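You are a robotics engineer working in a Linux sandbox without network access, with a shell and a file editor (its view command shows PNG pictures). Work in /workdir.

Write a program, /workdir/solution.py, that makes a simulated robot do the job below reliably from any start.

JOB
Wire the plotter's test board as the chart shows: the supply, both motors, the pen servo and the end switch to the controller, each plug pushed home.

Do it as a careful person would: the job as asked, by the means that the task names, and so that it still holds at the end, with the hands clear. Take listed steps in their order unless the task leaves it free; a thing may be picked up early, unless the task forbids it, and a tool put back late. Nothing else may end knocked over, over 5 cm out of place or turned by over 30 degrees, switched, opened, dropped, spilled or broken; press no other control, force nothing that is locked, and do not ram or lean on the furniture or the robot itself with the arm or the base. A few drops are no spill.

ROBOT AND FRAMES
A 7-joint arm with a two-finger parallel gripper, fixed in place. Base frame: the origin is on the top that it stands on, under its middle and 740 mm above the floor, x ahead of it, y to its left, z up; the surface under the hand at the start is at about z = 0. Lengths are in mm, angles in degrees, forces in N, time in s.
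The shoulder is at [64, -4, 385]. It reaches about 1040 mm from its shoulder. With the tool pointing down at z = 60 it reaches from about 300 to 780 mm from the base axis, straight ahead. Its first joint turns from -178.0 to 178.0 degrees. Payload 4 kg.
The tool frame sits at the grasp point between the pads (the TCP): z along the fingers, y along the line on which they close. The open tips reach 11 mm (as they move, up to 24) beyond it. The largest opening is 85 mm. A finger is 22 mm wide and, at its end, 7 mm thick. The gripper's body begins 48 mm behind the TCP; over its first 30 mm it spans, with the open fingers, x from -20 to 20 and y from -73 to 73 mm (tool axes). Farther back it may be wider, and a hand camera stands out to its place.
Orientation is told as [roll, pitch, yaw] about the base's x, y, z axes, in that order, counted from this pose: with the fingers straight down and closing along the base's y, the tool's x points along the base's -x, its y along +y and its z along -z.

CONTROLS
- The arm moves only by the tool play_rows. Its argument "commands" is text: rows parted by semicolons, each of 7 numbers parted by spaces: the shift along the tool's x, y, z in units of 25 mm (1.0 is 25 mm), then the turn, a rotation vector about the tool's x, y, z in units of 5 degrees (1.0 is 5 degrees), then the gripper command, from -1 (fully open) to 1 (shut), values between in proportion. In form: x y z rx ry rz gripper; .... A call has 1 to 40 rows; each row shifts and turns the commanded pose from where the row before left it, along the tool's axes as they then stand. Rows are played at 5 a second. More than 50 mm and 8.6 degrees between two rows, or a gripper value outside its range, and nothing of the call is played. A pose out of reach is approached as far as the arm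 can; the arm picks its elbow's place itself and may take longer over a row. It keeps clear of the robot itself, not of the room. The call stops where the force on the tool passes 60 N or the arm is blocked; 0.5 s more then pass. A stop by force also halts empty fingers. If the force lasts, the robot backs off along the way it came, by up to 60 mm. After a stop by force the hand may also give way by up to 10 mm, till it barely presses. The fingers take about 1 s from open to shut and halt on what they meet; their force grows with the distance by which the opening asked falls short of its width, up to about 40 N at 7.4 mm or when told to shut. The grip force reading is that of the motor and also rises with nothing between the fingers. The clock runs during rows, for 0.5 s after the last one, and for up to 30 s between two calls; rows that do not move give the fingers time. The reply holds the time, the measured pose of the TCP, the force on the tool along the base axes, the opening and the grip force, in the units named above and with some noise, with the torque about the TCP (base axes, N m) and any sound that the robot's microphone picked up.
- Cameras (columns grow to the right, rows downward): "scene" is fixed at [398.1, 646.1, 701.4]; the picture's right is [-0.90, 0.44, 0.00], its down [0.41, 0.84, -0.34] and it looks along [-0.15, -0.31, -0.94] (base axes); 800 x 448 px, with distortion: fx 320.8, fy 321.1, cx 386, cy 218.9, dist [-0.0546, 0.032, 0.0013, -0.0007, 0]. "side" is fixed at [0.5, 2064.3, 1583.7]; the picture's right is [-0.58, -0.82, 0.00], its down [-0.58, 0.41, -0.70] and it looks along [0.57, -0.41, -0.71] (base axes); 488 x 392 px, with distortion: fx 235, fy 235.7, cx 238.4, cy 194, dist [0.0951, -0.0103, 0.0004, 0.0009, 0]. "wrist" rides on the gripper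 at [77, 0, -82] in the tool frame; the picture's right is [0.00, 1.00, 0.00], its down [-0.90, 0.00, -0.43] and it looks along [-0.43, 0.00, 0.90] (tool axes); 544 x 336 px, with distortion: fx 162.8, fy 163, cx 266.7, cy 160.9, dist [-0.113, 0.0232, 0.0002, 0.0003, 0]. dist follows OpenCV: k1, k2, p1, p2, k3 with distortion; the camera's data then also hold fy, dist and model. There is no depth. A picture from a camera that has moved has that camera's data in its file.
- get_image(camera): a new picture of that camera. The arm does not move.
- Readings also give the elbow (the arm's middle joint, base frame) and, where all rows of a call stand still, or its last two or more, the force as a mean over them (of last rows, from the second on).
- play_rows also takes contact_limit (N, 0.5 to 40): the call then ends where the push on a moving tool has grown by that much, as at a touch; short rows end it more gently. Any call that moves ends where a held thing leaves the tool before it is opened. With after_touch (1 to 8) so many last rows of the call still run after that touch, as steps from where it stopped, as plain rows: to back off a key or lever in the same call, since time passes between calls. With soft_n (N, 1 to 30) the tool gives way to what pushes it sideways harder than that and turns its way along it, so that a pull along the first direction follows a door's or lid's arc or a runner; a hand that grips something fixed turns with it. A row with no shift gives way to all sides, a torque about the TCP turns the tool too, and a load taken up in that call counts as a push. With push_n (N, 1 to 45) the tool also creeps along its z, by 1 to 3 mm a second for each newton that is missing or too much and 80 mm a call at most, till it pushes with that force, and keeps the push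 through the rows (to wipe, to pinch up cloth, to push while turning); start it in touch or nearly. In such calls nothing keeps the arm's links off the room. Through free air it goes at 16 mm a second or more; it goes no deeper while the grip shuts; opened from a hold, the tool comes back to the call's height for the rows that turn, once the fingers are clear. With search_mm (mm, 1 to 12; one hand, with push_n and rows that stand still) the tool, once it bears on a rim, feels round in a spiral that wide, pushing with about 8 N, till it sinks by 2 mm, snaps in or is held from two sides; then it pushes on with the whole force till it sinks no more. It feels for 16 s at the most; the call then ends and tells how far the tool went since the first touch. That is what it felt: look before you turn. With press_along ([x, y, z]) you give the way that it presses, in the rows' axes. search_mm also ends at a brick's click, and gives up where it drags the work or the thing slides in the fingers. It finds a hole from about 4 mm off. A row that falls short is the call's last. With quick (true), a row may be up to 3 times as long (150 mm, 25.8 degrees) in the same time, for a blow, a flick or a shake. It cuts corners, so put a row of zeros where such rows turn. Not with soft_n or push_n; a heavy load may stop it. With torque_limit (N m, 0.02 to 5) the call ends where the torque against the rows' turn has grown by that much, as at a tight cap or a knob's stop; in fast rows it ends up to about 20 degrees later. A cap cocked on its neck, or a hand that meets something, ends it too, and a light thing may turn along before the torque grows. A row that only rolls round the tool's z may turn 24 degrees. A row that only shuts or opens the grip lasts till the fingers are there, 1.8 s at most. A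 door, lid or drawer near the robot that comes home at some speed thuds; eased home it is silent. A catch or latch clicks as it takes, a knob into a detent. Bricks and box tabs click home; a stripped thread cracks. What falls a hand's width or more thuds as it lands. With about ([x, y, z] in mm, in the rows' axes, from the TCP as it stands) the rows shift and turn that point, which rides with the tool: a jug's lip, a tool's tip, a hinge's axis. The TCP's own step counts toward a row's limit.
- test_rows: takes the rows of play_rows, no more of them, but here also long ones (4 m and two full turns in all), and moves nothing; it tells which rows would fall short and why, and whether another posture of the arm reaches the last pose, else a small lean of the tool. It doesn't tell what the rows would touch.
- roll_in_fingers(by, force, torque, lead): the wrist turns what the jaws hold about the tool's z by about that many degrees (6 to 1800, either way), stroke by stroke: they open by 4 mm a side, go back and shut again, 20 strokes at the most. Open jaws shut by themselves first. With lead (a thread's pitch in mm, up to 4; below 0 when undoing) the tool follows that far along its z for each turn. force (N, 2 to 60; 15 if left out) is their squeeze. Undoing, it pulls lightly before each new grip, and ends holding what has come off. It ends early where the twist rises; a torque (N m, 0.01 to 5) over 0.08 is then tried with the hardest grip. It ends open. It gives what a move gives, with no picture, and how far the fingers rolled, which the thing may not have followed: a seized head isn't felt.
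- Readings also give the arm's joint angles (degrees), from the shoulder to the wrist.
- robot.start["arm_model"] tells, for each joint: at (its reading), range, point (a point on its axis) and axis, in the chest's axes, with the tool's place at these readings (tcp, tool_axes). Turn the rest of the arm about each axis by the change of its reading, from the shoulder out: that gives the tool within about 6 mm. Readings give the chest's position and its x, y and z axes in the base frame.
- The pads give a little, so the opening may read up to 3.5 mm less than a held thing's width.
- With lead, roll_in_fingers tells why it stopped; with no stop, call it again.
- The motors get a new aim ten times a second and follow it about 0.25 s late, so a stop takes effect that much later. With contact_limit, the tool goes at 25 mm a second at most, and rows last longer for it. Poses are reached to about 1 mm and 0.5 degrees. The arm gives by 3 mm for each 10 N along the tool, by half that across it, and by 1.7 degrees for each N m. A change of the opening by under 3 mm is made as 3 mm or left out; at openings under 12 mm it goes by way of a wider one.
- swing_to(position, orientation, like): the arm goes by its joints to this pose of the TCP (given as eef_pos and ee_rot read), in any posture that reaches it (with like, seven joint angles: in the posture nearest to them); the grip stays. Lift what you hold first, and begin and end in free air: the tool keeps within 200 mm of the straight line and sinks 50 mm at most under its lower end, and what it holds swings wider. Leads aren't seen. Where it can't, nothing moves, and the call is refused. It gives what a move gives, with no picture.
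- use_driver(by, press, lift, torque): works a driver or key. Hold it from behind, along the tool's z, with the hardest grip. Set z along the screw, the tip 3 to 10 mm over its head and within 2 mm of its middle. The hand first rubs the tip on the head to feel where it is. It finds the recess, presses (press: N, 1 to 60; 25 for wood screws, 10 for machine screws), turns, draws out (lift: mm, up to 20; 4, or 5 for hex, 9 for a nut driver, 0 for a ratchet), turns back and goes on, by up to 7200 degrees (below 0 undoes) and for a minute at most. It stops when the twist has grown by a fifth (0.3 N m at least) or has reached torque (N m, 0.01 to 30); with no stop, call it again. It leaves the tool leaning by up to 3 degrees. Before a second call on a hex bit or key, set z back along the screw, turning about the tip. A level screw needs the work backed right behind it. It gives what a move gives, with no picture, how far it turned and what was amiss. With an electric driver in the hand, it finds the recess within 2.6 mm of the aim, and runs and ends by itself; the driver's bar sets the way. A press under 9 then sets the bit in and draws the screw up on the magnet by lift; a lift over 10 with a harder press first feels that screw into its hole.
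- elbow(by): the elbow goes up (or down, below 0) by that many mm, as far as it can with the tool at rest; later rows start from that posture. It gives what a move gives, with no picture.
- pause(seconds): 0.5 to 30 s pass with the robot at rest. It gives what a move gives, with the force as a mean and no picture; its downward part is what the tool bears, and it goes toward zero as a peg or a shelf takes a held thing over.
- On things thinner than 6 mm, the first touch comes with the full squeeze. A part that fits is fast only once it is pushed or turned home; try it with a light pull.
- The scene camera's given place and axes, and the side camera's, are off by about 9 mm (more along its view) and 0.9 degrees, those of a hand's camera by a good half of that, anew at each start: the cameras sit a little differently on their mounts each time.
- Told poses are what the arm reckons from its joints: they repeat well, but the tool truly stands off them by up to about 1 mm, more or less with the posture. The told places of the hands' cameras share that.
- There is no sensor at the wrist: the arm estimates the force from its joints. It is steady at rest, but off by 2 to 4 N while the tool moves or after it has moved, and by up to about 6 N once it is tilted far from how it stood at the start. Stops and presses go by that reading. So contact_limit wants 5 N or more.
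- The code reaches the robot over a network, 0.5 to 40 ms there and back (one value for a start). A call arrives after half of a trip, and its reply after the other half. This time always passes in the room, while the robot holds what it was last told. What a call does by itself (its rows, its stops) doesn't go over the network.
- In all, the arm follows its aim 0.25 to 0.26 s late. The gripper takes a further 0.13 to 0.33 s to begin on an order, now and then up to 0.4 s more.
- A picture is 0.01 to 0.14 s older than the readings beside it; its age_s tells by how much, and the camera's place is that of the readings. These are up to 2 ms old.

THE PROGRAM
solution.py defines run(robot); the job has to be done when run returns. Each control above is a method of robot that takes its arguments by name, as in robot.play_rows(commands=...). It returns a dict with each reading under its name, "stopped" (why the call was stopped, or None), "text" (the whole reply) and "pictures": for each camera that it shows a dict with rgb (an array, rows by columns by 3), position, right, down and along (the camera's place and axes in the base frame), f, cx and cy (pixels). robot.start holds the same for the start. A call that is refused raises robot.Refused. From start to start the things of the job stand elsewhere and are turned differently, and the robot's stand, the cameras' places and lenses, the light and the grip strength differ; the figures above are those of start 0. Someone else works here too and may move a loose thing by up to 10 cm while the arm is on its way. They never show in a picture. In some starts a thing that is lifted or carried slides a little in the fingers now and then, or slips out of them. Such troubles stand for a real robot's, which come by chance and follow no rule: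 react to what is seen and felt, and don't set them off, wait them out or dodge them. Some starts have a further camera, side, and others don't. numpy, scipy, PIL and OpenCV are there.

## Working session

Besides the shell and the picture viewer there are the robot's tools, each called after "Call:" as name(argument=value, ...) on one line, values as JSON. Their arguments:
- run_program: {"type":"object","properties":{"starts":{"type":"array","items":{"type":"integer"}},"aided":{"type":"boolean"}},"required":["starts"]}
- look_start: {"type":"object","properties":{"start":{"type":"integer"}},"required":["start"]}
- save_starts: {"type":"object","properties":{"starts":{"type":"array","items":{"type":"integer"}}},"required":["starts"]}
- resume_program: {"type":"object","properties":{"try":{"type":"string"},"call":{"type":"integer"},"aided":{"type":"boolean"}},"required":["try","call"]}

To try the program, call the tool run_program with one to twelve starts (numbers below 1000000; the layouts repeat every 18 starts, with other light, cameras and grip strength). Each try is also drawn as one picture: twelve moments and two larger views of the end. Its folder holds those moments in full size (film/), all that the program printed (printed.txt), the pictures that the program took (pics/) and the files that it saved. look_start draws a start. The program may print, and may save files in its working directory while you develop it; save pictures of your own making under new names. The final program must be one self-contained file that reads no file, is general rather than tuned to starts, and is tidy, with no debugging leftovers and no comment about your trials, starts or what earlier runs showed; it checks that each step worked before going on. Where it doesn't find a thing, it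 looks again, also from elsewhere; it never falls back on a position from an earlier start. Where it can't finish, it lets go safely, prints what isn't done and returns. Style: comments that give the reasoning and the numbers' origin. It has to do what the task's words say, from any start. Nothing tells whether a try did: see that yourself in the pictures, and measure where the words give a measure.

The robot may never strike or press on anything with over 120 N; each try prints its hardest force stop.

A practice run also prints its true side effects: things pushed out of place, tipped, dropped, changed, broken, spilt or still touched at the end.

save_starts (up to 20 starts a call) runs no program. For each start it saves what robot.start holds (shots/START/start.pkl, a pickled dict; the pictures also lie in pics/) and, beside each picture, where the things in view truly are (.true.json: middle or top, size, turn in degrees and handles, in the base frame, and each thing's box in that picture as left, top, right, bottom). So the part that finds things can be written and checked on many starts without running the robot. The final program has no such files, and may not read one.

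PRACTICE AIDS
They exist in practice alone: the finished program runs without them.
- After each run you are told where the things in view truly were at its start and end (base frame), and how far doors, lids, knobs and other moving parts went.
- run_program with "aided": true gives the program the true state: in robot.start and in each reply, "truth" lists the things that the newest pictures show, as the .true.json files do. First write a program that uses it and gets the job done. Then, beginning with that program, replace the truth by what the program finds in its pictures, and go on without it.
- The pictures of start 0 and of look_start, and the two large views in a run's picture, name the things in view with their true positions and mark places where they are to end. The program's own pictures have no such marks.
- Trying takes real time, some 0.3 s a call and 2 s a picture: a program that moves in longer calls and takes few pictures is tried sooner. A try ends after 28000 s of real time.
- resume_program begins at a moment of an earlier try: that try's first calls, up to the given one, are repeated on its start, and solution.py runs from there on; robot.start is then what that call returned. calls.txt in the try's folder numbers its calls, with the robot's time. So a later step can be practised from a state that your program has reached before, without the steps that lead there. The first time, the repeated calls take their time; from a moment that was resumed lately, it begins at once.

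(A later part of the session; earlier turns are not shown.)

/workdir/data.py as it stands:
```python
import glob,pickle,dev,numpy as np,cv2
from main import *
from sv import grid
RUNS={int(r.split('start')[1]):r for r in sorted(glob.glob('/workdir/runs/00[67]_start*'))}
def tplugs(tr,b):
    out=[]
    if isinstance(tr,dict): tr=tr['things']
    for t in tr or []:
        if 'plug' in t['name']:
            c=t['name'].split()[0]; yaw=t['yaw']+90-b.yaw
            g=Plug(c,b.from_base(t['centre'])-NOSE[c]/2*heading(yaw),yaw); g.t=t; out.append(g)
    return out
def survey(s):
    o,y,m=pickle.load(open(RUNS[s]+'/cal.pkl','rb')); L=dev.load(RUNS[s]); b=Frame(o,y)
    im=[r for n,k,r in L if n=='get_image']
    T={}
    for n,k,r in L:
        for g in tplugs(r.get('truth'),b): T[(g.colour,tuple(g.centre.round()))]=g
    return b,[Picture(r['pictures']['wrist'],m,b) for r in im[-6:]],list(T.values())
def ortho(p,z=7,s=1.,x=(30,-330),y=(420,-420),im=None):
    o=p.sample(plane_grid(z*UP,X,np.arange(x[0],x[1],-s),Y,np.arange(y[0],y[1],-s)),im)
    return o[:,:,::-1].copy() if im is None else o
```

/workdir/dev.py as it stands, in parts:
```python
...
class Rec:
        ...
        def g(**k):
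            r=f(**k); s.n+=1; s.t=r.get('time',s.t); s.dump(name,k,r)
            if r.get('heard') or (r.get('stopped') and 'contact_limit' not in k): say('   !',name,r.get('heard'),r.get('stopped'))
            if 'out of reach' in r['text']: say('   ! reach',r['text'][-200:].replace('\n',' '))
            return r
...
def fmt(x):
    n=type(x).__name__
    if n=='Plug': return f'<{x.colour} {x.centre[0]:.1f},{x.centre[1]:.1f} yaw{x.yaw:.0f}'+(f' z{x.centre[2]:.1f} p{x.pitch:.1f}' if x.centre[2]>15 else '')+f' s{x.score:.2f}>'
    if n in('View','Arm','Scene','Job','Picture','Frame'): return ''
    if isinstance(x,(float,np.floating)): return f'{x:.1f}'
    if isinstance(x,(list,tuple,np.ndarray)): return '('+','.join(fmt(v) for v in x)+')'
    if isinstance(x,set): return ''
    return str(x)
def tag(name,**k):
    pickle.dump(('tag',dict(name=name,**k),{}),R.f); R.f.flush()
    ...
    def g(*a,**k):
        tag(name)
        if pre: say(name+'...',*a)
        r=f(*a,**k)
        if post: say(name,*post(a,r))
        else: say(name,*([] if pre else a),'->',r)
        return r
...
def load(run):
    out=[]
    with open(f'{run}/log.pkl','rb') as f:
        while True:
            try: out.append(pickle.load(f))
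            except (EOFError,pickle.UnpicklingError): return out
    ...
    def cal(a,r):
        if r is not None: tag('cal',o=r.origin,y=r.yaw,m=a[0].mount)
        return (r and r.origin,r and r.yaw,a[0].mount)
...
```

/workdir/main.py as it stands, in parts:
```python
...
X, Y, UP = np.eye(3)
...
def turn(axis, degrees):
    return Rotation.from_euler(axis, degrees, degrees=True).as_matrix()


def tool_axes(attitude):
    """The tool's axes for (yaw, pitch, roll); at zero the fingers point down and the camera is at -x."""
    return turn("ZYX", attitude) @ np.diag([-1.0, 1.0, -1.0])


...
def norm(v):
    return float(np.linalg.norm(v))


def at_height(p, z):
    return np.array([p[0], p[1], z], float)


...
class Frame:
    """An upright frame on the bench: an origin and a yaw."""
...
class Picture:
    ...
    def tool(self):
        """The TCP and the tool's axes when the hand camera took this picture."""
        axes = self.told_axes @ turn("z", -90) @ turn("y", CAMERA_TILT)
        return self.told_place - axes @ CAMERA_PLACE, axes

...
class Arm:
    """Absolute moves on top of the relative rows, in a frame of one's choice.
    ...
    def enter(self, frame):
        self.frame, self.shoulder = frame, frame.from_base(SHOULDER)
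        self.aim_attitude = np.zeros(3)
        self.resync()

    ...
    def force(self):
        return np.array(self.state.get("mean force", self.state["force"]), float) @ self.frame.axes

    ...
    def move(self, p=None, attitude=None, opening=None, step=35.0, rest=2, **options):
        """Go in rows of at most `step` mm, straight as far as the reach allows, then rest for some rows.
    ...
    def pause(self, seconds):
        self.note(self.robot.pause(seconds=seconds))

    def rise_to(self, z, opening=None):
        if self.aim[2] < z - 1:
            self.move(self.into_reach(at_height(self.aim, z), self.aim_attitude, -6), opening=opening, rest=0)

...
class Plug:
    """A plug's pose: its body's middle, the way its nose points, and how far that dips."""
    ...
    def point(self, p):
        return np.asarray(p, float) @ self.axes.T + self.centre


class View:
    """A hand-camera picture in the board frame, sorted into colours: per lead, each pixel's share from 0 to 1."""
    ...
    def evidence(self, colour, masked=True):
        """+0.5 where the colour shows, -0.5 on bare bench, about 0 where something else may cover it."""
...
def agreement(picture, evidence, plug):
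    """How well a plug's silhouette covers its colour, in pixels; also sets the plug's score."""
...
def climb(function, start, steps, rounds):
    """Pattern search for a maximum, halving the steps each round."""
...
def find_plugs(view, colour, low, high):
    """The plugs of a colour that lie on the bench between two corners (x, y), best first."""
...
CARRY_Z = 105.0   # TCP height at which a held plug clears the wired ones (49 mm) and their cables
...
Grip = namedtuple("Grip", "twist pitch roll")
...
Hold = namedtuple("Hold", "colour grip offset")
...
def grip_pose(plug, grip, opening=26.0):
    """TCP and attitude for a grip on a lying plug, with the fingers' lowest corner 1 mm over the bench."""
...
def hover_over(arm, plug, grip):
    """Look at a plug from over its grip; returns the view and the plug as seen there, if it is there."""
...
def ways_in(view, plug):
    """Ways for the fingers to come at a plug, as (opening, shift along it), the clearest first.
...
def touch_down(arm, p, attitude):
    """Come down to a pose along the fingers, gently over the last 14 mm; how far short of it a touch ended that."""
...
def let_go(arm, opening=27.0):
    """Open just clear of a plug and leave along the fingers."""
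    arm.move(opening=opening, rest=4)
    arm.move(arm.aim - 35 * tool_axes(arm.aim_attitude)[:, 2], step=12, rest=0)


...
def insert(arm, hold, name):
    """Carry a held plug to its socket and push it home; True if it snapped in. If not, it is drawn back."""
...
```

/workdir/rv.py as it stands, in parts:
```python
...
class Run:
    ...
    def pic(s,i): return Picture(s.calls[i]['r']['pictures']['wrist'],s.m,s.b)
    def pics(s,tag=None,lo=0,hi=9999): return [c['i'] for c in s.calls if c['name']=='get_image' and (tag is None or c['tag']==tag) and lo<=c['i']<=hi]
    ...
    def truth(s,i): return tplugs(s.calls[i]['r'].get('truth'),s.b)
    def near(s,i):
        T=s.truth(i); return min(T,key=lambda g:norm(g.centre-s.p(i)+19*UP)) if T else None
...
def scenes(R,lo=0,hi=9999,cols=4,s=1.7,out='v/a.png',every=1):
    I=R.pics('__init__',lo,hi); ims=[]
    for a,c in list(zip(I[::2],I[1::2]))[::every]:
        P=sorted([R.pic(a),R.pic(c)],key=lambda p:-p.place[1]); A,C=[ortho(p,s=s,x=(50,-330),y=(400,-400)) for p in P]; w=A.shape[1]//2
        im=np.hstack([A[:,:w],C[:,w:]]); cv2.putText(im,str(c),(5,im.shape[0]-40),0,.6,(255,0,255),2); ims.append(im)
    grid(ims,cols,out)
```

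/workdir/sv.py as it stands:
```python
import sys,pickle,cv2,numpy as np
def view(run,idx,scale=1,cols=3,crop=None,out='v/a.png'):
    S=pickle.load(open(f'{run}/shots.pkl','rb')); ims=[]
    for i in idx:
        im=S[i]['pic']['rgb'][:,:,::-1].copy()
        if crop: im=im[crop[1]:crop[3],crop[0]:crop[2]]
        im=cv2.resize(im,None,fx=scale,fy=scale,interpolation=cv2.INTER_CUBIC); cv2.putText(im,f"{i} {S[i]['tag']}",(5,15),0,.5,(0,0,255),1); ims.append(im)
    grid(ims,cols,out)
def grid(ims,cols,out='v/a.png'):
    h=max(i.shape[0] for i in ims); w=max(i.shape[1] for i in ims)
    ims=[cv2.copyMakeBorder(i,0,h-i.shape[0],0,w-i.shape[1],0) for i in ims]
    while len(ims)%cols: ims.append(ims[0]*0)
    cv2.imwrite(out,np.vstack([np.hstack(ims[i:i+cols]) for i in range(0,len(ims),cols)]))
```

View /workdir/v/a.png

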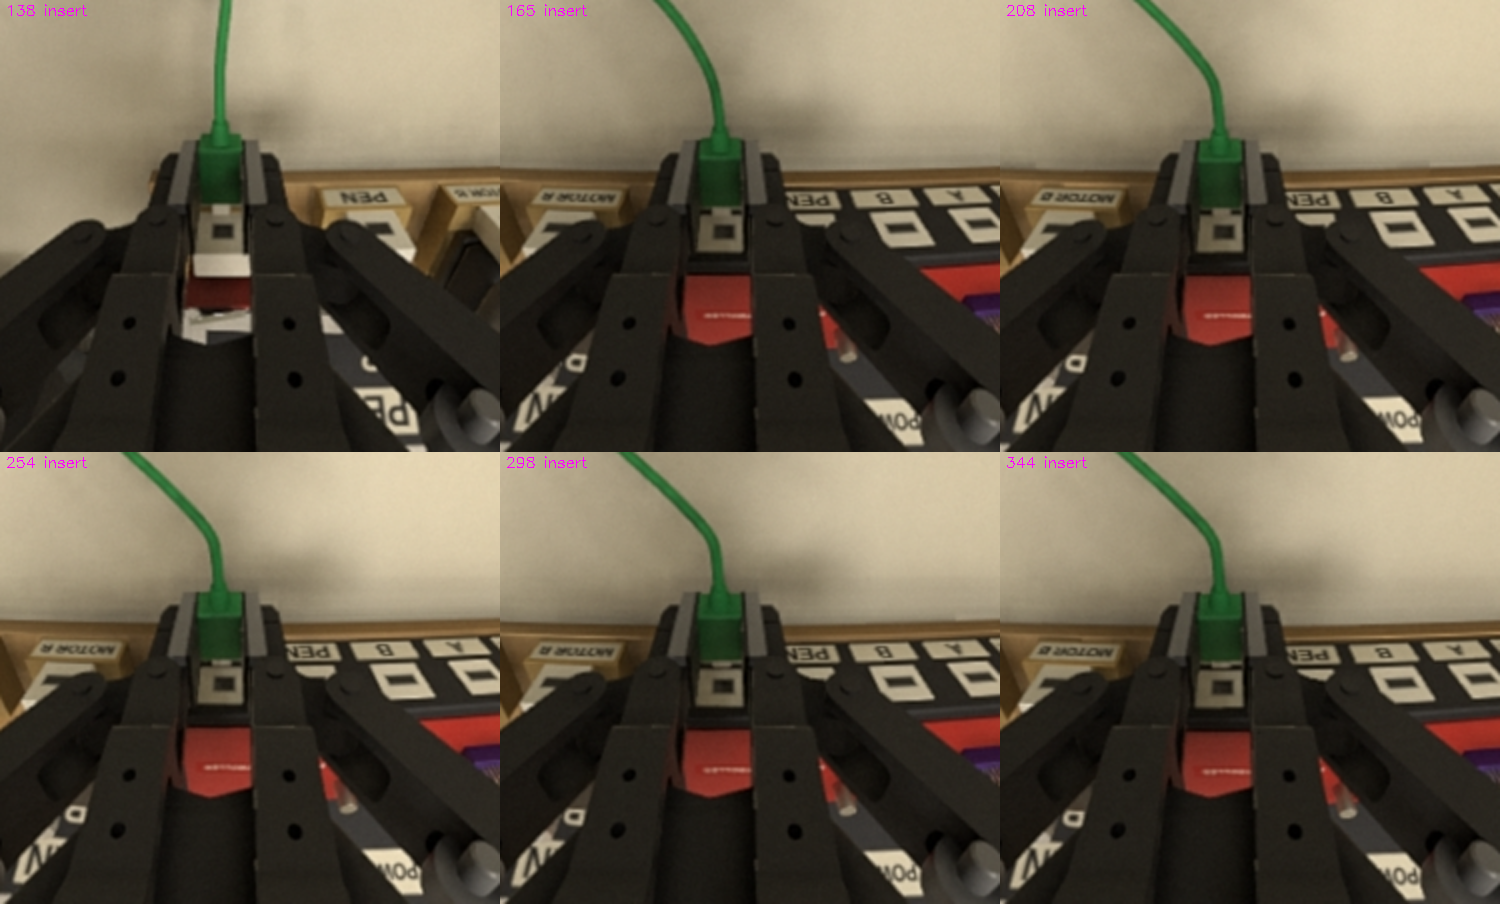

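```bash
cd /workdir && cat > exp.py <<'EOF'
"helpers for experiments that resume an earlier try"
import sys; sys.path.insert(0,'/workdir')
import dev,numpy as np
from main import *
from data import tplugs
def begin(robot,run,yaw=0.0):
    L=dev.load('/workdir/runs/'+run); cal=next(k for n,k,r in L if n=='tag' and k['name']=='cal')
    robot=dev.Rec(robot); dev.tag('cal',o=cal['o'],y=cal['y'],m=cal['m'])
    arm=Arm(robot) if 'gripper_width' in robot.start else None
    if arm is None:
        robot.start=robot.pause(seconds=0.5); arm=Arm(robot)
    arm.mount=cal['m']; arm.enter(Frame(cal['o'],cal['y']))
    if arm.width<20: arm.opening=0.0
    return arm
def show(arm,*a):
    T=tplugs(arm.state.get('truth'),arm.frame); g=min(T,key=lambda g:norm(g.centre-arm.p+19*UP)) if T else None
    print(*a,'p',dev.fmt(arm.p),dev.fmt(arm.attitude),'F',dev.fmt(arm.force),'w',arm.width,arm.state.get('grasp_force'),g and (dev.fmt(g.centre),g.t['tilt'],g.t['foot_top_z'],round(g.yaw)),arm.state.get('heard') or '',(arm.state.get('stopped') or '')[:40])
EOF
cp solution.py solution_dev.py
cat > solution.py <<'EOF'
import sys; sys.path.insert(0,'/workdir')
from exp import *
def run(robot):
    arm=begin(robot,'009_start6')
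    plug=Plug('green',[-118,-79,6.5],46); grip=Grip(0,0,0)
    view,plug=hover_over(arm,plug,grip)
    p,att=grip_pose(plug,grip)
    arm.move(p+45*UP,att,26.0); touch_down(arm,p,att); show(arm,'touched')
    z0=arm.p[2]
    arm.move(p+3.5*UP,att); show(arm,'raised')
    arm.move(opening=14.5,rest=6); show(arm,'light')
    for d in range(2,14,2):
        arm.move(p+(3.5-d)*UP,att,step=2); show(arm,'press',d)
        if arm.force[2]>26: break
    arm.move(opening=0.0,rest=4); show(arm,'firm')
    offset=(at_height(plug.centre,6.5)-arm.p)@tool_axes(arm.attitude)
    hold=Hold('green',grip,offset*[1,0,1])
    arm.move(p+25*UP,step=10); show(arm,'up'); arm.rise_to(CARRY_Z)
    print(insert(arm,hold,'controller STOP')); show(arm,'end')
EOF
```

```text
(no output)
```

Call:
resume_program(try="runs/009_start6", call=330, aided=true)

```text
start 6: the program ran to its end; ended at 579 s after 28 calls; force stops 0; side effects: tb green lead a is still touched; picture: runs/010_start6/film.png
truly, at the start (base frame, mm): black lead middle [380.0, 438.0, 3.0]; black plug middle [436.0, 346.0, 7.0], turned -165.0 degrees; black plug middle [379.0, 330.0, 7.0], turned -165.0 degrees; red lead middle [802.0, 455.0, 3.0]; red plug middle [820.0, 349.0, 7.0], turned 173.0 degrees; red plug middle [760.0, 356.0, 7.0], turned 173.0 degrees; blue lead middle [229.0, 456.0, 3.0]; blue plug middle [286.0, 364.0, 7.0], turned -164.0 degrees; blue plug middle [229.0, 348.0, 7.0], turned -164.0 degrees; orange lead middle [651.0, 486.0, 3.0]; orange plug middle [668.0, 380.0, 7.0], turned 173.0 degrees; orange plug middle [608.0, 387.0, 7.0], turned 173.0 degrees; green lead middle [557.0, 472.0, 3.0]; green plug middle [517.0, 372.0, 7.0], turned 142.0 degrees; green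 plug middle [470.0, 409.0, 7.0], turned 142.0 degrees
truly, at the end (base frame, mm): black lead middle [403.0, 530.0, 3.0]; black plug middle [356.0, 427.0, 7.0], turned 142.0 degrees; black plug middle [355.0, 455.0, 7.0], turned 170.0 degrees; red lead middle [802.0, 455.0, 3.0]; red plug middle [820.0, 349.0, 7.0], turned 173.0 degrees; red plug middle [760.0, 356.0, 7.0], turned 173.0 degrees; blue lead middle [215.0, 524.0, 3.0]; blue plug middle [286.0, 450.0, 7.0], turned -165.0 degrees; blue plug middle [197.0, 401.0, 7.0], turned -178.0 degrees; orange lead middle [651.0, 486.0, 3.0]; orange plug middle [668.0, 380.0, 7.0], turned 173.0 degrees; orange plug middle [608.0, 387.0, 7.0], turned 173.0 degrees; green lead middle [310.0, 376.0, 23.0]; green plug middle [420.0, 292.0, 43.0], turned -180.0 degrees; green plug middle [205.0, 292.0, 42.0], turned 180.0 degrees; wiring chart middle [376.0, 47.0, 133.0], turned 175.0 degrees
touched p (-119.5,-79.7,25.3) (45.9,0.0,0.0) F (-1.1,-0.3,1.9) w 26.4 0.0 ('(-118.9,-78.4,7.4)', 78, [-2.0, 18.0], 46)  
raised p (-119.6,-79.9,28.2) (45.9,0.0,-0.1) F (-0.1,-0.9,2.0) w 26.4 0.1 ('(-118.9,-78.4,7.4)', 78, [-2.0, 18.0], 46)  
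light p (-119.5,-79.9,28.1) (45.9,0.0,-0.1) F (-0.1,-0.9,2.0) w 16.1 18.4 ('(-118.9,-79.4,7.4)', 79, [-2.0, 18.0], 46)  
press 2 p (-119.7,-79.8,28.0) (45.9,-0.1,0.0) F (0.7,-1.8,5.8) w 16.1 17.7 ('(-118.9,-78.4,7.4)', 79, [-2.0, 18.0], 46)  
press 4 p (-119.9,-79.8,27.9) (45.9,-0.2,0.1) F (1.1,-1.6,9.1) w 16.1 18.0 ('(-118.9,-78.4,7.4)', 79, [-2.0, 18.0], 46)  
press 6 p (-120.2,-79.7,27.8) (45.8,-0.3,0.1) F (2.0,-2.5,12.6) w 16.1 17.9 ('(-118.9,-78.4,7.4)', 79, [-2.0, 18.0], 46)  
press 8 p (-120.6,-79.4,27.7) (45.8,-0.3,0.1) F (2.3,-2.9,14.5) w 16.1 17.9 ('(-119.9,-78.4,7.4)', 79, [-2.0, 17.0], 46)  
press 10 p (-120.9,-79.1,26.5) (45.8,-0.2,0.2) F (1.6,-3.6,15.9) w 16.1 17.3 ('(-119.9,-78.4,7.4)', 82, [-1.0, 16.0], 46)  
press 12 p (-121.9,-79.2,24.4) (45.8,-0.3,0.3) F (1.6,-2.8,16.7) w 16.1 18.2 ('(-120.9,-78.4,6.4)', 87, [-1.0, 14.0], 46)  
firm p (-122.0,-78.9,24.2) (45.9,-0.2,0.3) F (1.1,-2.1,15.6) w 16.1 18.0 ('(-120.9,-77.4,6.4)', 87, [-1.0, 14.0], 46)  
up p (-119.8,-80.5,50.2) (45.9,0.0,0.0) F (-1.9,0.3,-0.1) w 16.1 18.2 ('(-118.9,-79.4,32.4)', 87, [25.0, 40.0], 46)  
True
end p (-14.4,-79.4,60.3) (0.2,0.2,-0.1) F (-2.7,1.9,1.8) w 16.1 18.0 ('(-13.1,-79.4,42.4)', 87, [35.0, 50.0], 0)
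```

```bash
cd /workdir && python3 -c "
from rv import *
for run in ['009_start6','009_start1','009_start10','009_start11','009_start13','009_start15']:
    R=Run(run); print(run,[c['r']['grasp_force'] for c in R.calls if c['name']=='play_rows' and c['r']['gripper_width']<20][:60:4])
R=Run('010_start6')
for c in R.calls[8:22]:
    if c['name']=='play_rows': print(c['i'],c['k']['commands'][-60:],c['r']['grasp_force'],c['r']['time'])
print(R.calls[17]['r']['text'])
"
```

```text
009_start6 [23.7, 23.6, 23.5, 23.4, 23.5, 23.9, 24.7, 23.8, 23.7, 23.7, 23.9, 23.6, 24.2, 23.8, 24.2]
009_start1 [43.6, 44.0, 44.1, 43.8, 20.0, 44.6, 43.9, 43.7, 43.6, 43.1, 43.8, 43.0, 43.9, 43.8, 43.5]
009_start10 [22.6, 23.0, 22.5, 23.0, 23.1, 22.9, 22.5, 22.4, 23.0, 22.5, 22.6, 22.7, 22.5, 22.8, 22.9]
009_start11 [38.7, 39.2, 39.1, 39.4, 38.3, 38.8, 38.9, 38.8, 38.6, 39.3, 38.8, 38.7, 39.3, 38.9, 38.3]
009_start13 [29.2, 29.7, 29.7, 29.6, 29.1, 29.5, 29.6, 29.5, 29.6, 29.9, 29.7, 29.5, 29.7, 29.8, 29.9]
009_start15 [27.9, 28.0, 27.8, 27.9, 28.1, 28.0, 27.7, 27.8, 27.8, 27.6, 27.9, 28.0, 27.6, 27.9, 28.0]
8 882; 0.00000 0.00000 0.00000 0.00000 0.00000 0.00000 0.65882 18.4 553.5
9 882; 0.00000 0.00000 0.00000 0.00000 0.00000 0.00000 0.65882 17.7 554.6
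10 882; 0.00000 0.00000 0.00000 0.00000 0.00000 0.00000 0.65882 18.0 555.7
11 882; 0.00000 0.00000 0.00000 0.00000 0.00000 0.00000 0.65882 17.9 556.8
12 882; 0.00000 0.00000 0.00000 0.00000 0.00000 0.00000 0.65882 17.9 557.9
13 882; 0.00000 0.00000 0.00000 0.00000 0.00000 0.00000 0.65882 17.3 559.0
14 882; 0.00000 0.00000 0.00000 0.00000 0.00000 0.00000 0.65882 18.2 560.1
15 000; 0.00000 0.00000 0.00000 0.00000 0.00000 0.00000 1.00000 18.0 561.6
16 000; 0.00000 0.00000 0.00000 0.00000 0.00000 0.00000 1.00000 18.2 563.4
17 00; 0.00000 0.00000 -1.10000 0.00000 0.00000 0.00000 1.00000 18.1 564.3
18 0; -0.48602 -0.06415 0.00000 0.00000 0.00000 1.53333 1.00000 17.8 566.0
19 000; 0.00000 0.00000 0.00000 0.00000 0.00000 0.00000 1.00000 18.1 567.9
21 000; 0.00000 0.00000 0.00000 0.00000 0.00000 0.00000 1.00000 17.8 569.2
time: 564.3
eef_pos: [419.1, 402.0, 106.3]
ee_rot: [0.0, 0.0, -44.1]
force: [-0.9, 1.2, 0.4]
torque: [-0.42, -0.09, -0.21]
gripper_width: 16.1
grasp_force: 18.1
joint angles: [53.9, 51.3, 9.9, 86.9, -11.4, 42.8, 96.6]
elbow: [258.1, 262.2, 647.0]
joints allow a turn about the tool's z of: [310.0, -130.0]
chest position: [-0.2, -0.0, 384.8]
chest axes: [[1.0, 0.0, 0.0], [0.0, 1.0, 0.0], [0.0, 0.0, 1.0]]
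```

```bash
cd /workdir && cat > solution.py <<'EOF'
import sys; sys.path.insert(0,'/workdir')
from exp import *
def run(robot):
    arm=begin(robot,'009_start6')
    show(arm,'start')
    p,att=arm.p,arm.attitude*[0,0,0]
    pivot=np.array([0,-80,42.3]); r=p-pivot
    arm.move(p+10*X,att,step=2); show(arm,'push')
    for a in (-3,-6,-9,-12,-15):
        arm.move(pivot+turn('y',a)@r+12*X,[0,a,0],step=2); show(arm,'rock',a)
        if 'snap' in ' '.join(arm.heard): break
    arm.move(arm.aim-(arm.aim-arm.p)[0]*X,step=4); show(arm,'relax')
    let_go(arm); show(arm,'end')
EOF
```

```text
(no output)
```

Call:
resume_program(try="runs/009_start6", call=262, aided=true)

```text
start 6: the program ran to its end; ended at 422 s after 7 calls; force stops 0; side effects: none; picture: runs/011_start6/film.png
truly, at the start (base frame, mm): black lead middle [380.0, 438.0, 3.0]; black plug middle [436.0, 346.0, 7.0], turned -165.0 degrees; black plug middle [379.0, 330.0, 7.0], turned -165.0 degrees; red lead middle [802.0, 455.0, 3.0]; red plug middle [820.0, 349.0, 7.0], turned 173.0 degrees; red plug middle [760.0, 356.0, 7.0], turned 173.0 degrees; blue lead middle [229.0, 456.0, 3.0]; blue plug middle [286.0, 364.0, 7.0], turned -164.0 degrees; blue plug middle [229.0, 348.0, 7.0], turned -164.0 degrees; orange lead middle [651.0, 486.0, 3.0]; orange plug middle [668.0, 380.0, 7.0], turned 173.0 degrees; orange plug middle [608.0, 387.0, 7.0], turned 173.0 degrees; green lead middle [557.0, 472.0, 3.0]; green plug middle [517.0, 372.0, 7.0], turned 142.0 degrees; green plug middle [470.0, 409.0, 7.0], turned 142.0 degrees
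truly, at the end (base frame, mm): black lead middle [403.0, 530.0, 3.0]; black plug middle [356.0, 427.0, 7.0], turned 141.0 degrees; black plug middle [355.0, 455.0, 7.0], turned 170.0 degrees; red lead middle [802.0, 455.0, 3.0]; red plug middle [820.0, 349.0, 7.0], turned 173.0 degrees; red plug middle [760.0, 356.0, 7.0], turned 173.0 degrees; blue lead middle [215.0, 524.0, 3.0]; blue plug middle [286.0, 450.0, 7.0], turned -165.0 degrees; blue plug middle [197.0, 401.0, 7.0], turned -178.0 degrees; orange lead middle [651.0, 486.0, 3.0]; orange plug middle [668.0, 380.0, 7.0], turned 173.0 degrees; orange plug middle [608.0, 387.0, 7.0], turned 173.0 degrees; green lead middle [310.0, 376.0, 22.0]; green plug middle [420.0, 292.0, 43.0], turned -180.0 degrees; green plug middle [205.0, 292.0, 42.0], turned 180.0 degrees; wiring chart middle [376.0, 47.0, 133.0], turned 175.0 degrees
start p (-20.5,-79.5,61.9) (-0.1,0.2,0.1) F (-1.9,-2.0,3.2) w 16.1 24.0 ('(-19.1,-79.4,44.4)', 78, [36.0, 55.0], 0)  
push p (-19.7,-79.8,62.4) (0.4,1.4,0.4) F (-15.5,-0.2,-0.9) w 16.1 23.7 ('(-19.1,-79.5,45.4)', 77, [36.0, 56.0], 1)  
rock -3 p (-19.7,-79.8,61.2) (0.5,-1.5,0.2) F (-17.5,-1.6,-0.3) w 16.1 23.7 ('(-18.1,-79.5,44.4)', 80, [35.0, 54.0], 1)  
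rock -6 p (-20.1,-79.7,60.0) (0.5,-4.6,0.1) F (-14.4,-1.1,0.8) w 16.1 24.0 ('(-18.1,-79.5,43.4)', 83, [35.0, 52.0], 1)  
rock -9 p (-17.0,-79.7,58.3) (0.2,-8.3,-0.2) F (-10.1,-2.7,2.1) w 16.1 23.3 ('(-13.1,-79.4,42.4)', 87, [35.0, 50.0], 0) snap 
relax p (-17.1,-79.6,58.1) (0.2,-8.8,-0.3) F (-2.3,-2.9,4.3) w 16.1 23.7 ('(-13.1,-79.4,42.4)', 87, [35.0, 50.0], 0)  
end p (-20.4,-79.8,91.3) (0.2,-8.8,-0.2) F (0.4,-0.4,1.6) w 26.9 0.1 ('(-13.1,-79.4,42.4)', 88, [35.0, 50.0], 0)
```

```bash
cd /workdir && cp solution_dev.py solution.py && python3 -c "
from rv import *
scenes(Run('009_start1'),cols=3,s=1.5,out='v/a.png')
scenes(Run('009_start10'),cols=3,s=1.5,out='v/b.png')
" && grep -E "choose|spot_for|insert" runs/009_start1/trace.txt | cut -c1-150 | head -50
```

```text
[20 34s] choose (<black -89.8,-130.5 yaw19 s0.77>,None,(-89.8,-130.5,6.5),(green,orange,blue,red))
[30 49s] spot_for <black -189.0,-133.0 yaw0 s0.00>
[41 64s] choose (<blue -87.8,-279.5 yaw-18 s0.85>,None,(-87.8,-279.5,6.5),(green,orange))
[51 81s] spot_for <blue -133.0,-294.0 yaw0 s0.00>
[62 96s] choose (<black -86.2,-184.2 yaw15 s0.79>,None,(-86.2,-184.2,6.5),(green,orange,blue,red))
[72 112s] spot_for <black -175.0,-217.0 yaw0 s0.00>
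[83 127s] choose (<green -52.5,-59.5 yaw12 s0.78>,end switch,None,())
[106 160s] insert end switch True
[113 169s] choose (<green -90.2,-100.2 yaw48 s0.83>,controller STOP,None,())
[134 199s] insert controller STOP True
[141 208s] choose (<black -151.5,-199.2 yaw-29 s0.84>,None,(-151.5,-199.2,6.5),(orange,blue,red))
[151 225s] spot_for <black -182.0,-168.0 yaw0 s0.00>
[162 240s] choose (<orange -60.5,60.7 yaw29 s0.80>,pen servo,None,())
[175 260s] insert pen servo False
[175 260s] spot_for <orange -154.0,-126.0 yaw0 s0.00>
[187 276s] choose (<red -68.0,301.1 yaw-24 s0.77>,controller A,None,())
[200 295s] insert controller A False
[200 295s] spot_for <red -91.0,91.0 yaw0 s0.00>
[212 312s] choose (<red -92.5,91.3 yaw4 s0.78>,controller A,None,())
[225 330s] insert controller A False
[225 330s] spot_for <red -112.0,42.0 yaw0 s0.00>
[237 347s] choose (<red -113.0,42.9 yaw-2 s0.79>,controller A,None,())
[250 364s] insert controller A False
[250 364s] spot_for <red -112.0,42.0 yaw0 s0.00>
[262 381s] choose (<red -111.5,41.8 yaw-3 s0.80>,controller A,None,())
[275 401s] insert controller A False
[275 401s] spot_for <red -112.0,42.0 yaw0 s0.00>
[287 417s] choose (<red -112.0,42.1 yaw-1 s0.80>,controller A,None,())
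[300 435s] insert controller A False
[300 435s] spot_for <red -112.0,42.0 yaw0 s0.00>
```

View /workdir/v/a.png

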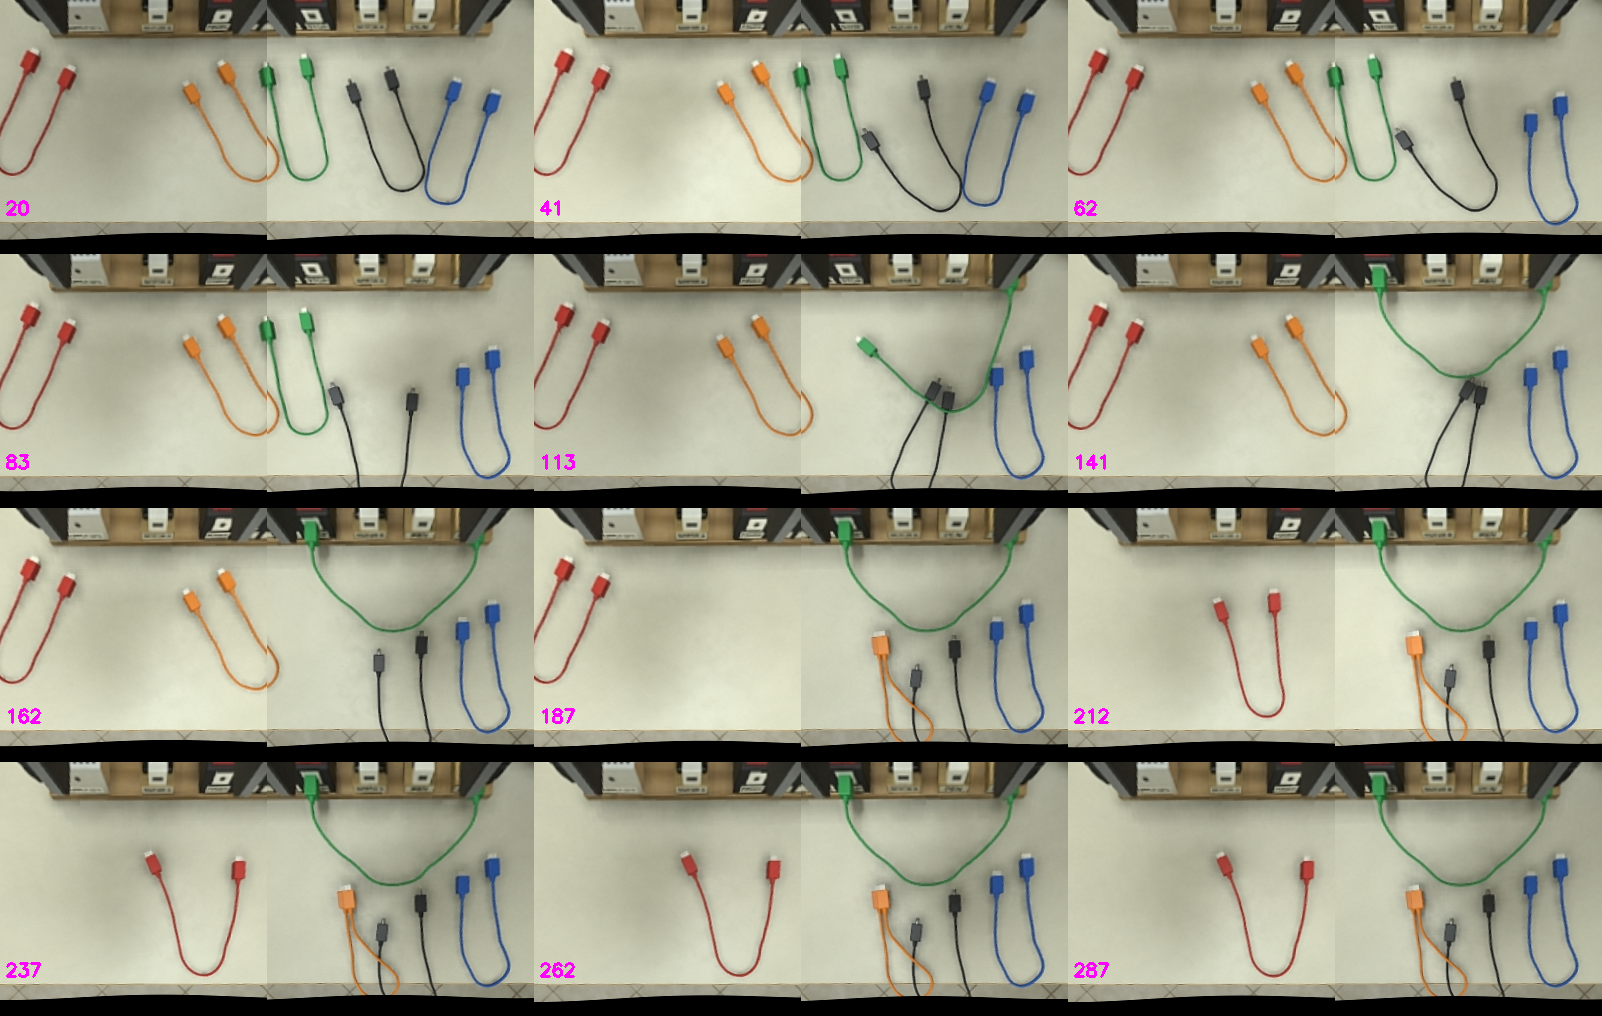

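View /workdir/v/b.png

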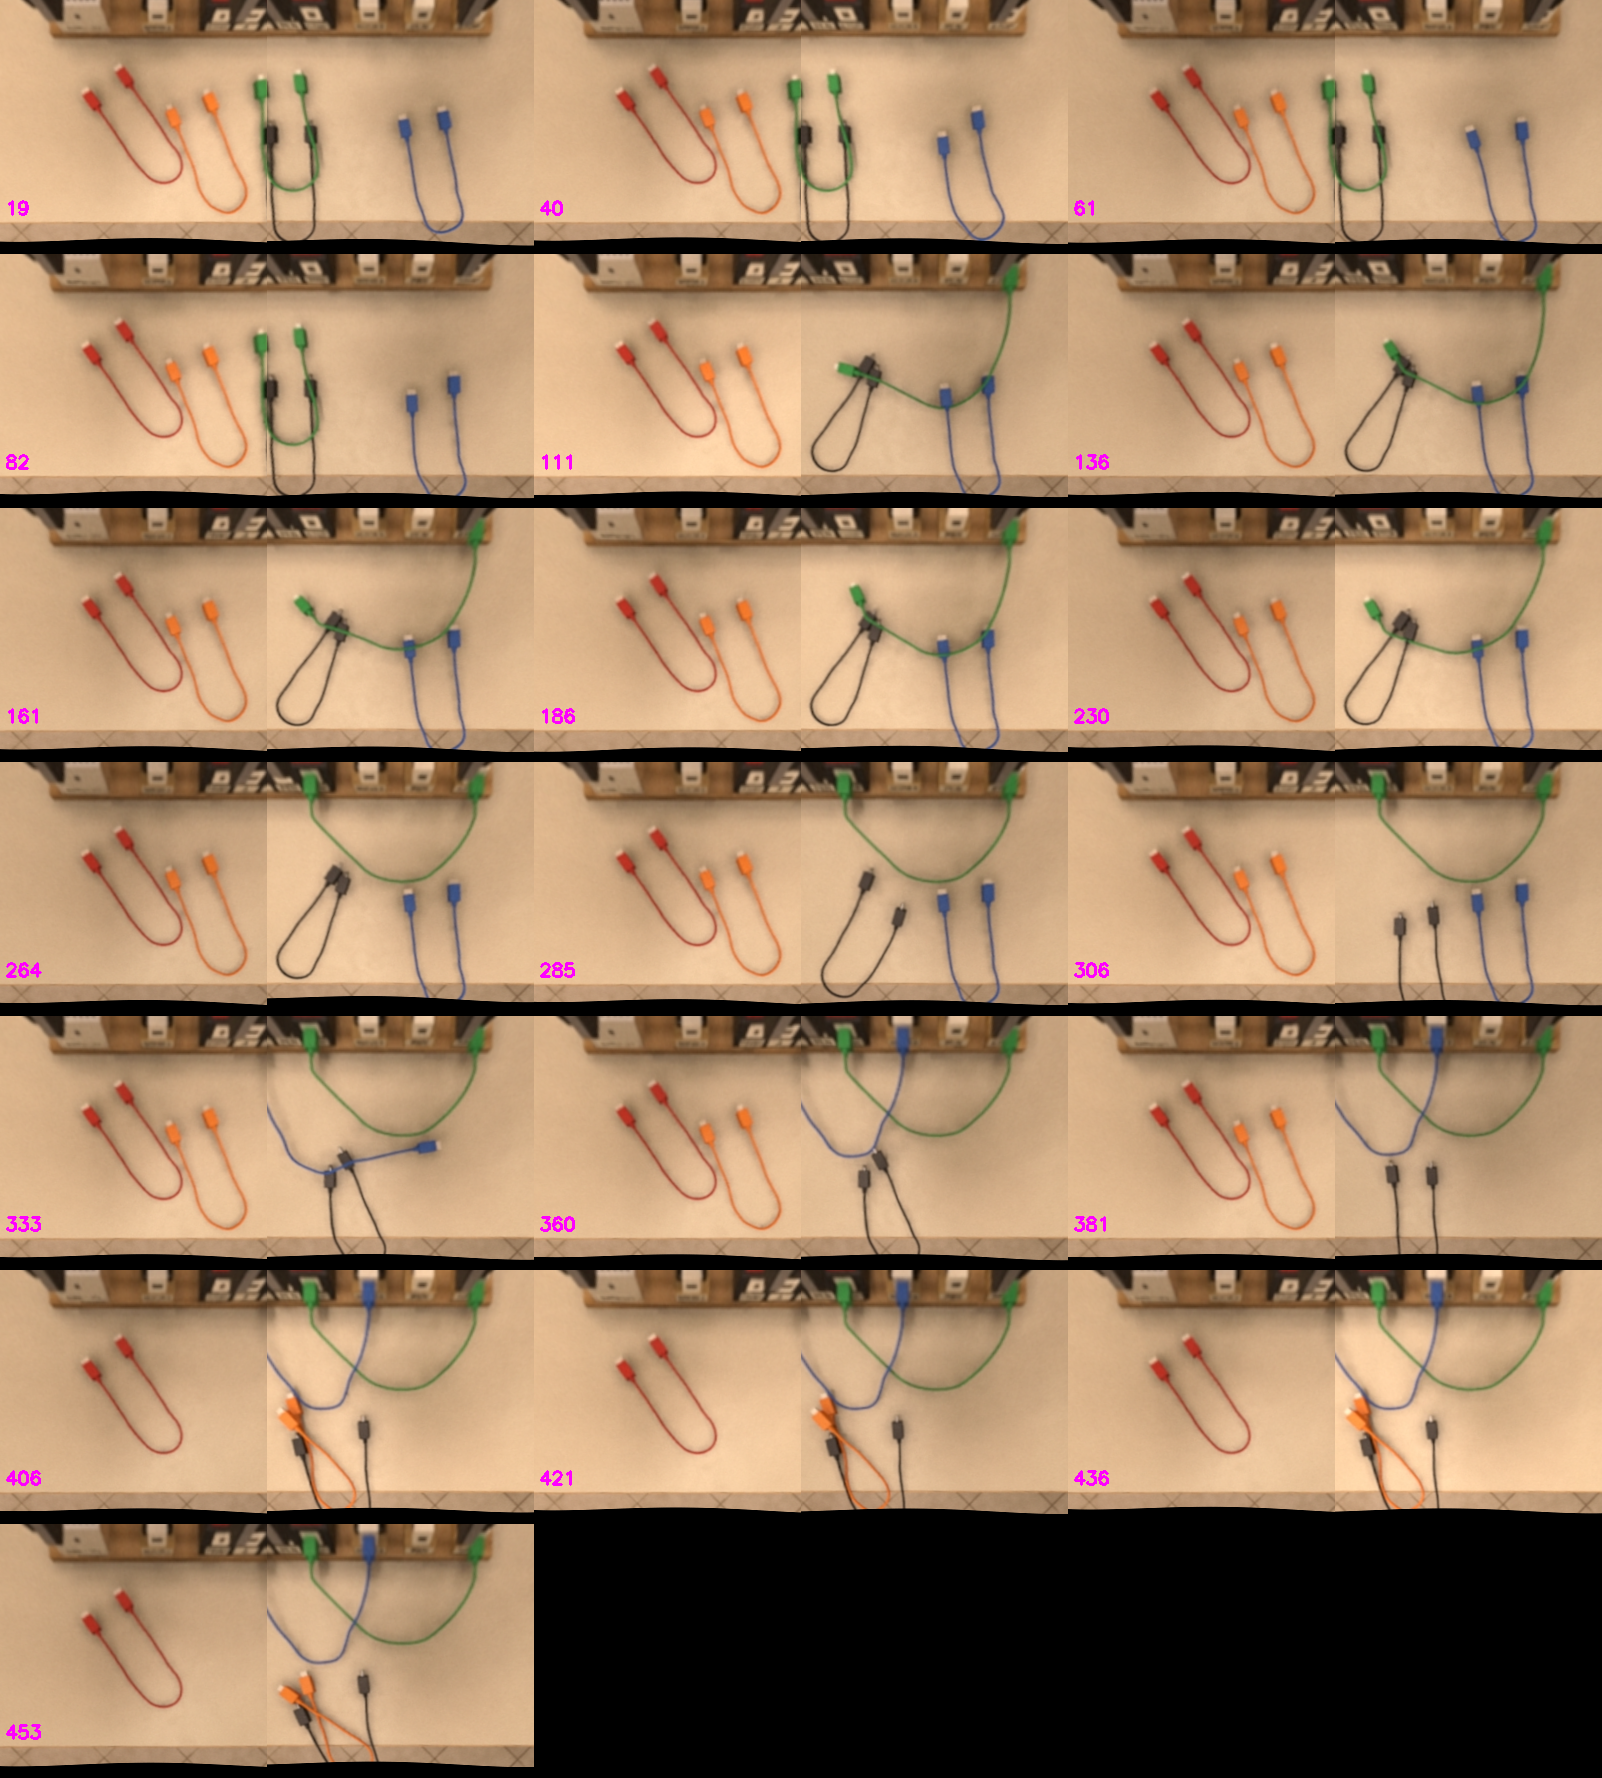

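```bash
cd /workdir && cat > t3.py <<'EOF'
from rv import *
import main
R=Run('009_start6'); ims=[]
for i in R.pics('hover_over')[:6]:
    v=View(R.pic(i),56.); g=min(R.truth(i),key=lambda g:norm(g.centre[:2]-R.p(i)[:2]+[20,0]))
    pl=find_plugs(v,g.colour,g.centre[:2]-30,g.centre[:2]+30)[0]
    th=np.clip(sum(v.share.values()),0,1)
    im=v.picture.rgb[:,:,::-1].copy(); im2=np.dstack([v.share['black']*255,(th-v.share['black']).clip(0,1)*255,v.hidden*80]).astype(np.uint8)
    ims+= [im[40:260,150:390],im2[40:260,150:390]]
    print(i,ways_in(v,pl)[:3])
grid([cv2.resize(i,None,fx=1.2,fy=1.2) for i in ims],6)
# held fit
for run in ['009_start6','009_start1','009_start10','009_start11','009_start13','009_start15']:
    R=Run(run)
    for i in R.pics('insert'):
        g=R.near(i); v=View(R.pic(i),16.1); tcp,ax=v.picture.tool()
        e=Plug(g.colour,g.centre,0); ev=v.evidence(g.colour,False)
        def fit(x): return agreement(v.picture,ev,Plug(g.colour,e.point([x[0],x[1],0]),0))-0.15*(x[0]**2+x[1]**2)
        x,_=climb(fit,[0,0],[1.6,.8],4); pl=Plug(g.colour,e.point([x[0],x[1],0]),0); agreement(v.picture,ev,pl)
        print(run[4:],i,g.colour,g.t['tilt'],dev.fmt(x),round(pl.score,2),end=' | ')
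    print()
EOF
python3 t3.py
```

```text
22 [(23.0, -16.0), (23.0, -30.0), (23.0, -45.0)]
43 [(23.0, -30.0), (23.0, -16.0), (23.0, -45.0)]
64 [(23.0, -30.0), (23.0, 30.0), (28.0, 0.0)]
85 [(28.0, 0.0), (23.0, 0.0), (23.0, -16.0)]
106 [(28.0, 0.0), (23.0, 0.0), (23.0, -16.0)]
127 [(28.0, 0.0), (23.0, 0.0), (23.0, -16.0)]
start6 138 green 90 (-0.2,-0.9) 0.8 | start6 165 green 86 (0.4,0.0) 0.8 | start6 208 green 83 (-0.4,-0.2) 0.77 | start6 254 green 79 (0.8,-0.6) 0.79 | start6 298 green 79 (0.6,-1.3) 0.79 | start6 344 green 79 (0.0,-0.8) 0.81 | 
start1 96 green 90 (-0.6,0.6) 0.9 | start1 126 green 90 (-1.8,0.6) 0.89 | start1 175 orange 90 (-1.4,1.0) 0.94 | start1 200 red 90 (-1.2,1.3) 0.95 | start1 225 red 90 (0.4,0.8) 0.95 | start1 250 red 93 (-1.0,1.2) 0.96 | start1 275 red 90 (-0.4,1.5) 0.94 | start1 300 red 93 (-1.0,0.9) 0.96 | 
start10 95 green 90 (-1.4,0.8) 0.78 | start10 124 green 79 (-1.6,0.2) 0.7 | start10 149 green 75 (-3.2,0.8) 0.55 | start10 174 green 78 (-2.2,0.5) 0.68 | start10 199 green 78 (-2.2,0.5) 0.69 | start10 243 green 84 (-0.8,1.1) 0.74 | start10 319 blue 90 (-1.8,0.2) 0.85 | start10 346 blue 90 (-1.8,0.9) 0.81 | start10 394 orange 91 (-0.4,0.6) 0.95 | start10 466 orange 90 (-0.2,1.4) 0.96 | 
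start11 116 green 90 (-1.2,-0.1) 0.8 | start11 144 green 90 (-1.0,-0.2) 0.8 | start11 171 orange 90 (-0.6,0.4) 0.95 | start11 196 orange 90 (-0.6,0.9) 0.95 | start11 221 orange 88 (-0.4,0.1) 0.95 | start11 246 orange 89 (-0.6,1.0) 0.95 | start11 271 orange 88 (-1.0,0.7) 0.95 | 
start13 117 green 94 (-0.4,-0.5) 0.86 | start13 146 green 90 (-0.4,0.1) 0.84 | start13 173 orange 90 (-0.8,-0.5) 0.94 | start13 201 orange 90 (0.0,0.5) 0.96 | start13 226 orange 92 (-0.6,0.6) 0.96 | start13 251 orange 90 (-0.8,0.1) 0.96 | start13 276 orange 92 (-0.2,0.1) 0.97 | start13 301 orange 90 (-0.8,0.2) 0.96 | 
start15 96 green 96 (-0.2,-0.6) 0.82 | start15 123 green 90 (0.0,-1.0) 0.79 | start15 150 blue 90 (0.2,-0.8) 0.9 | start15 178 blue 94 (-0.8,-0.3) 0.89 | start15 210 orange 91 (0.2,-0.4) 0.95 | start15 235 orange 90 (0.6,-0.4) 0.96 | start15 260 orange 90 (0.0,-0.1) 0.96 | start15 285 orange 88 (-0.6,-0.9) 0.95 | start15 310 orange 87 (-0.2,-0.1) 0.96 | 
```

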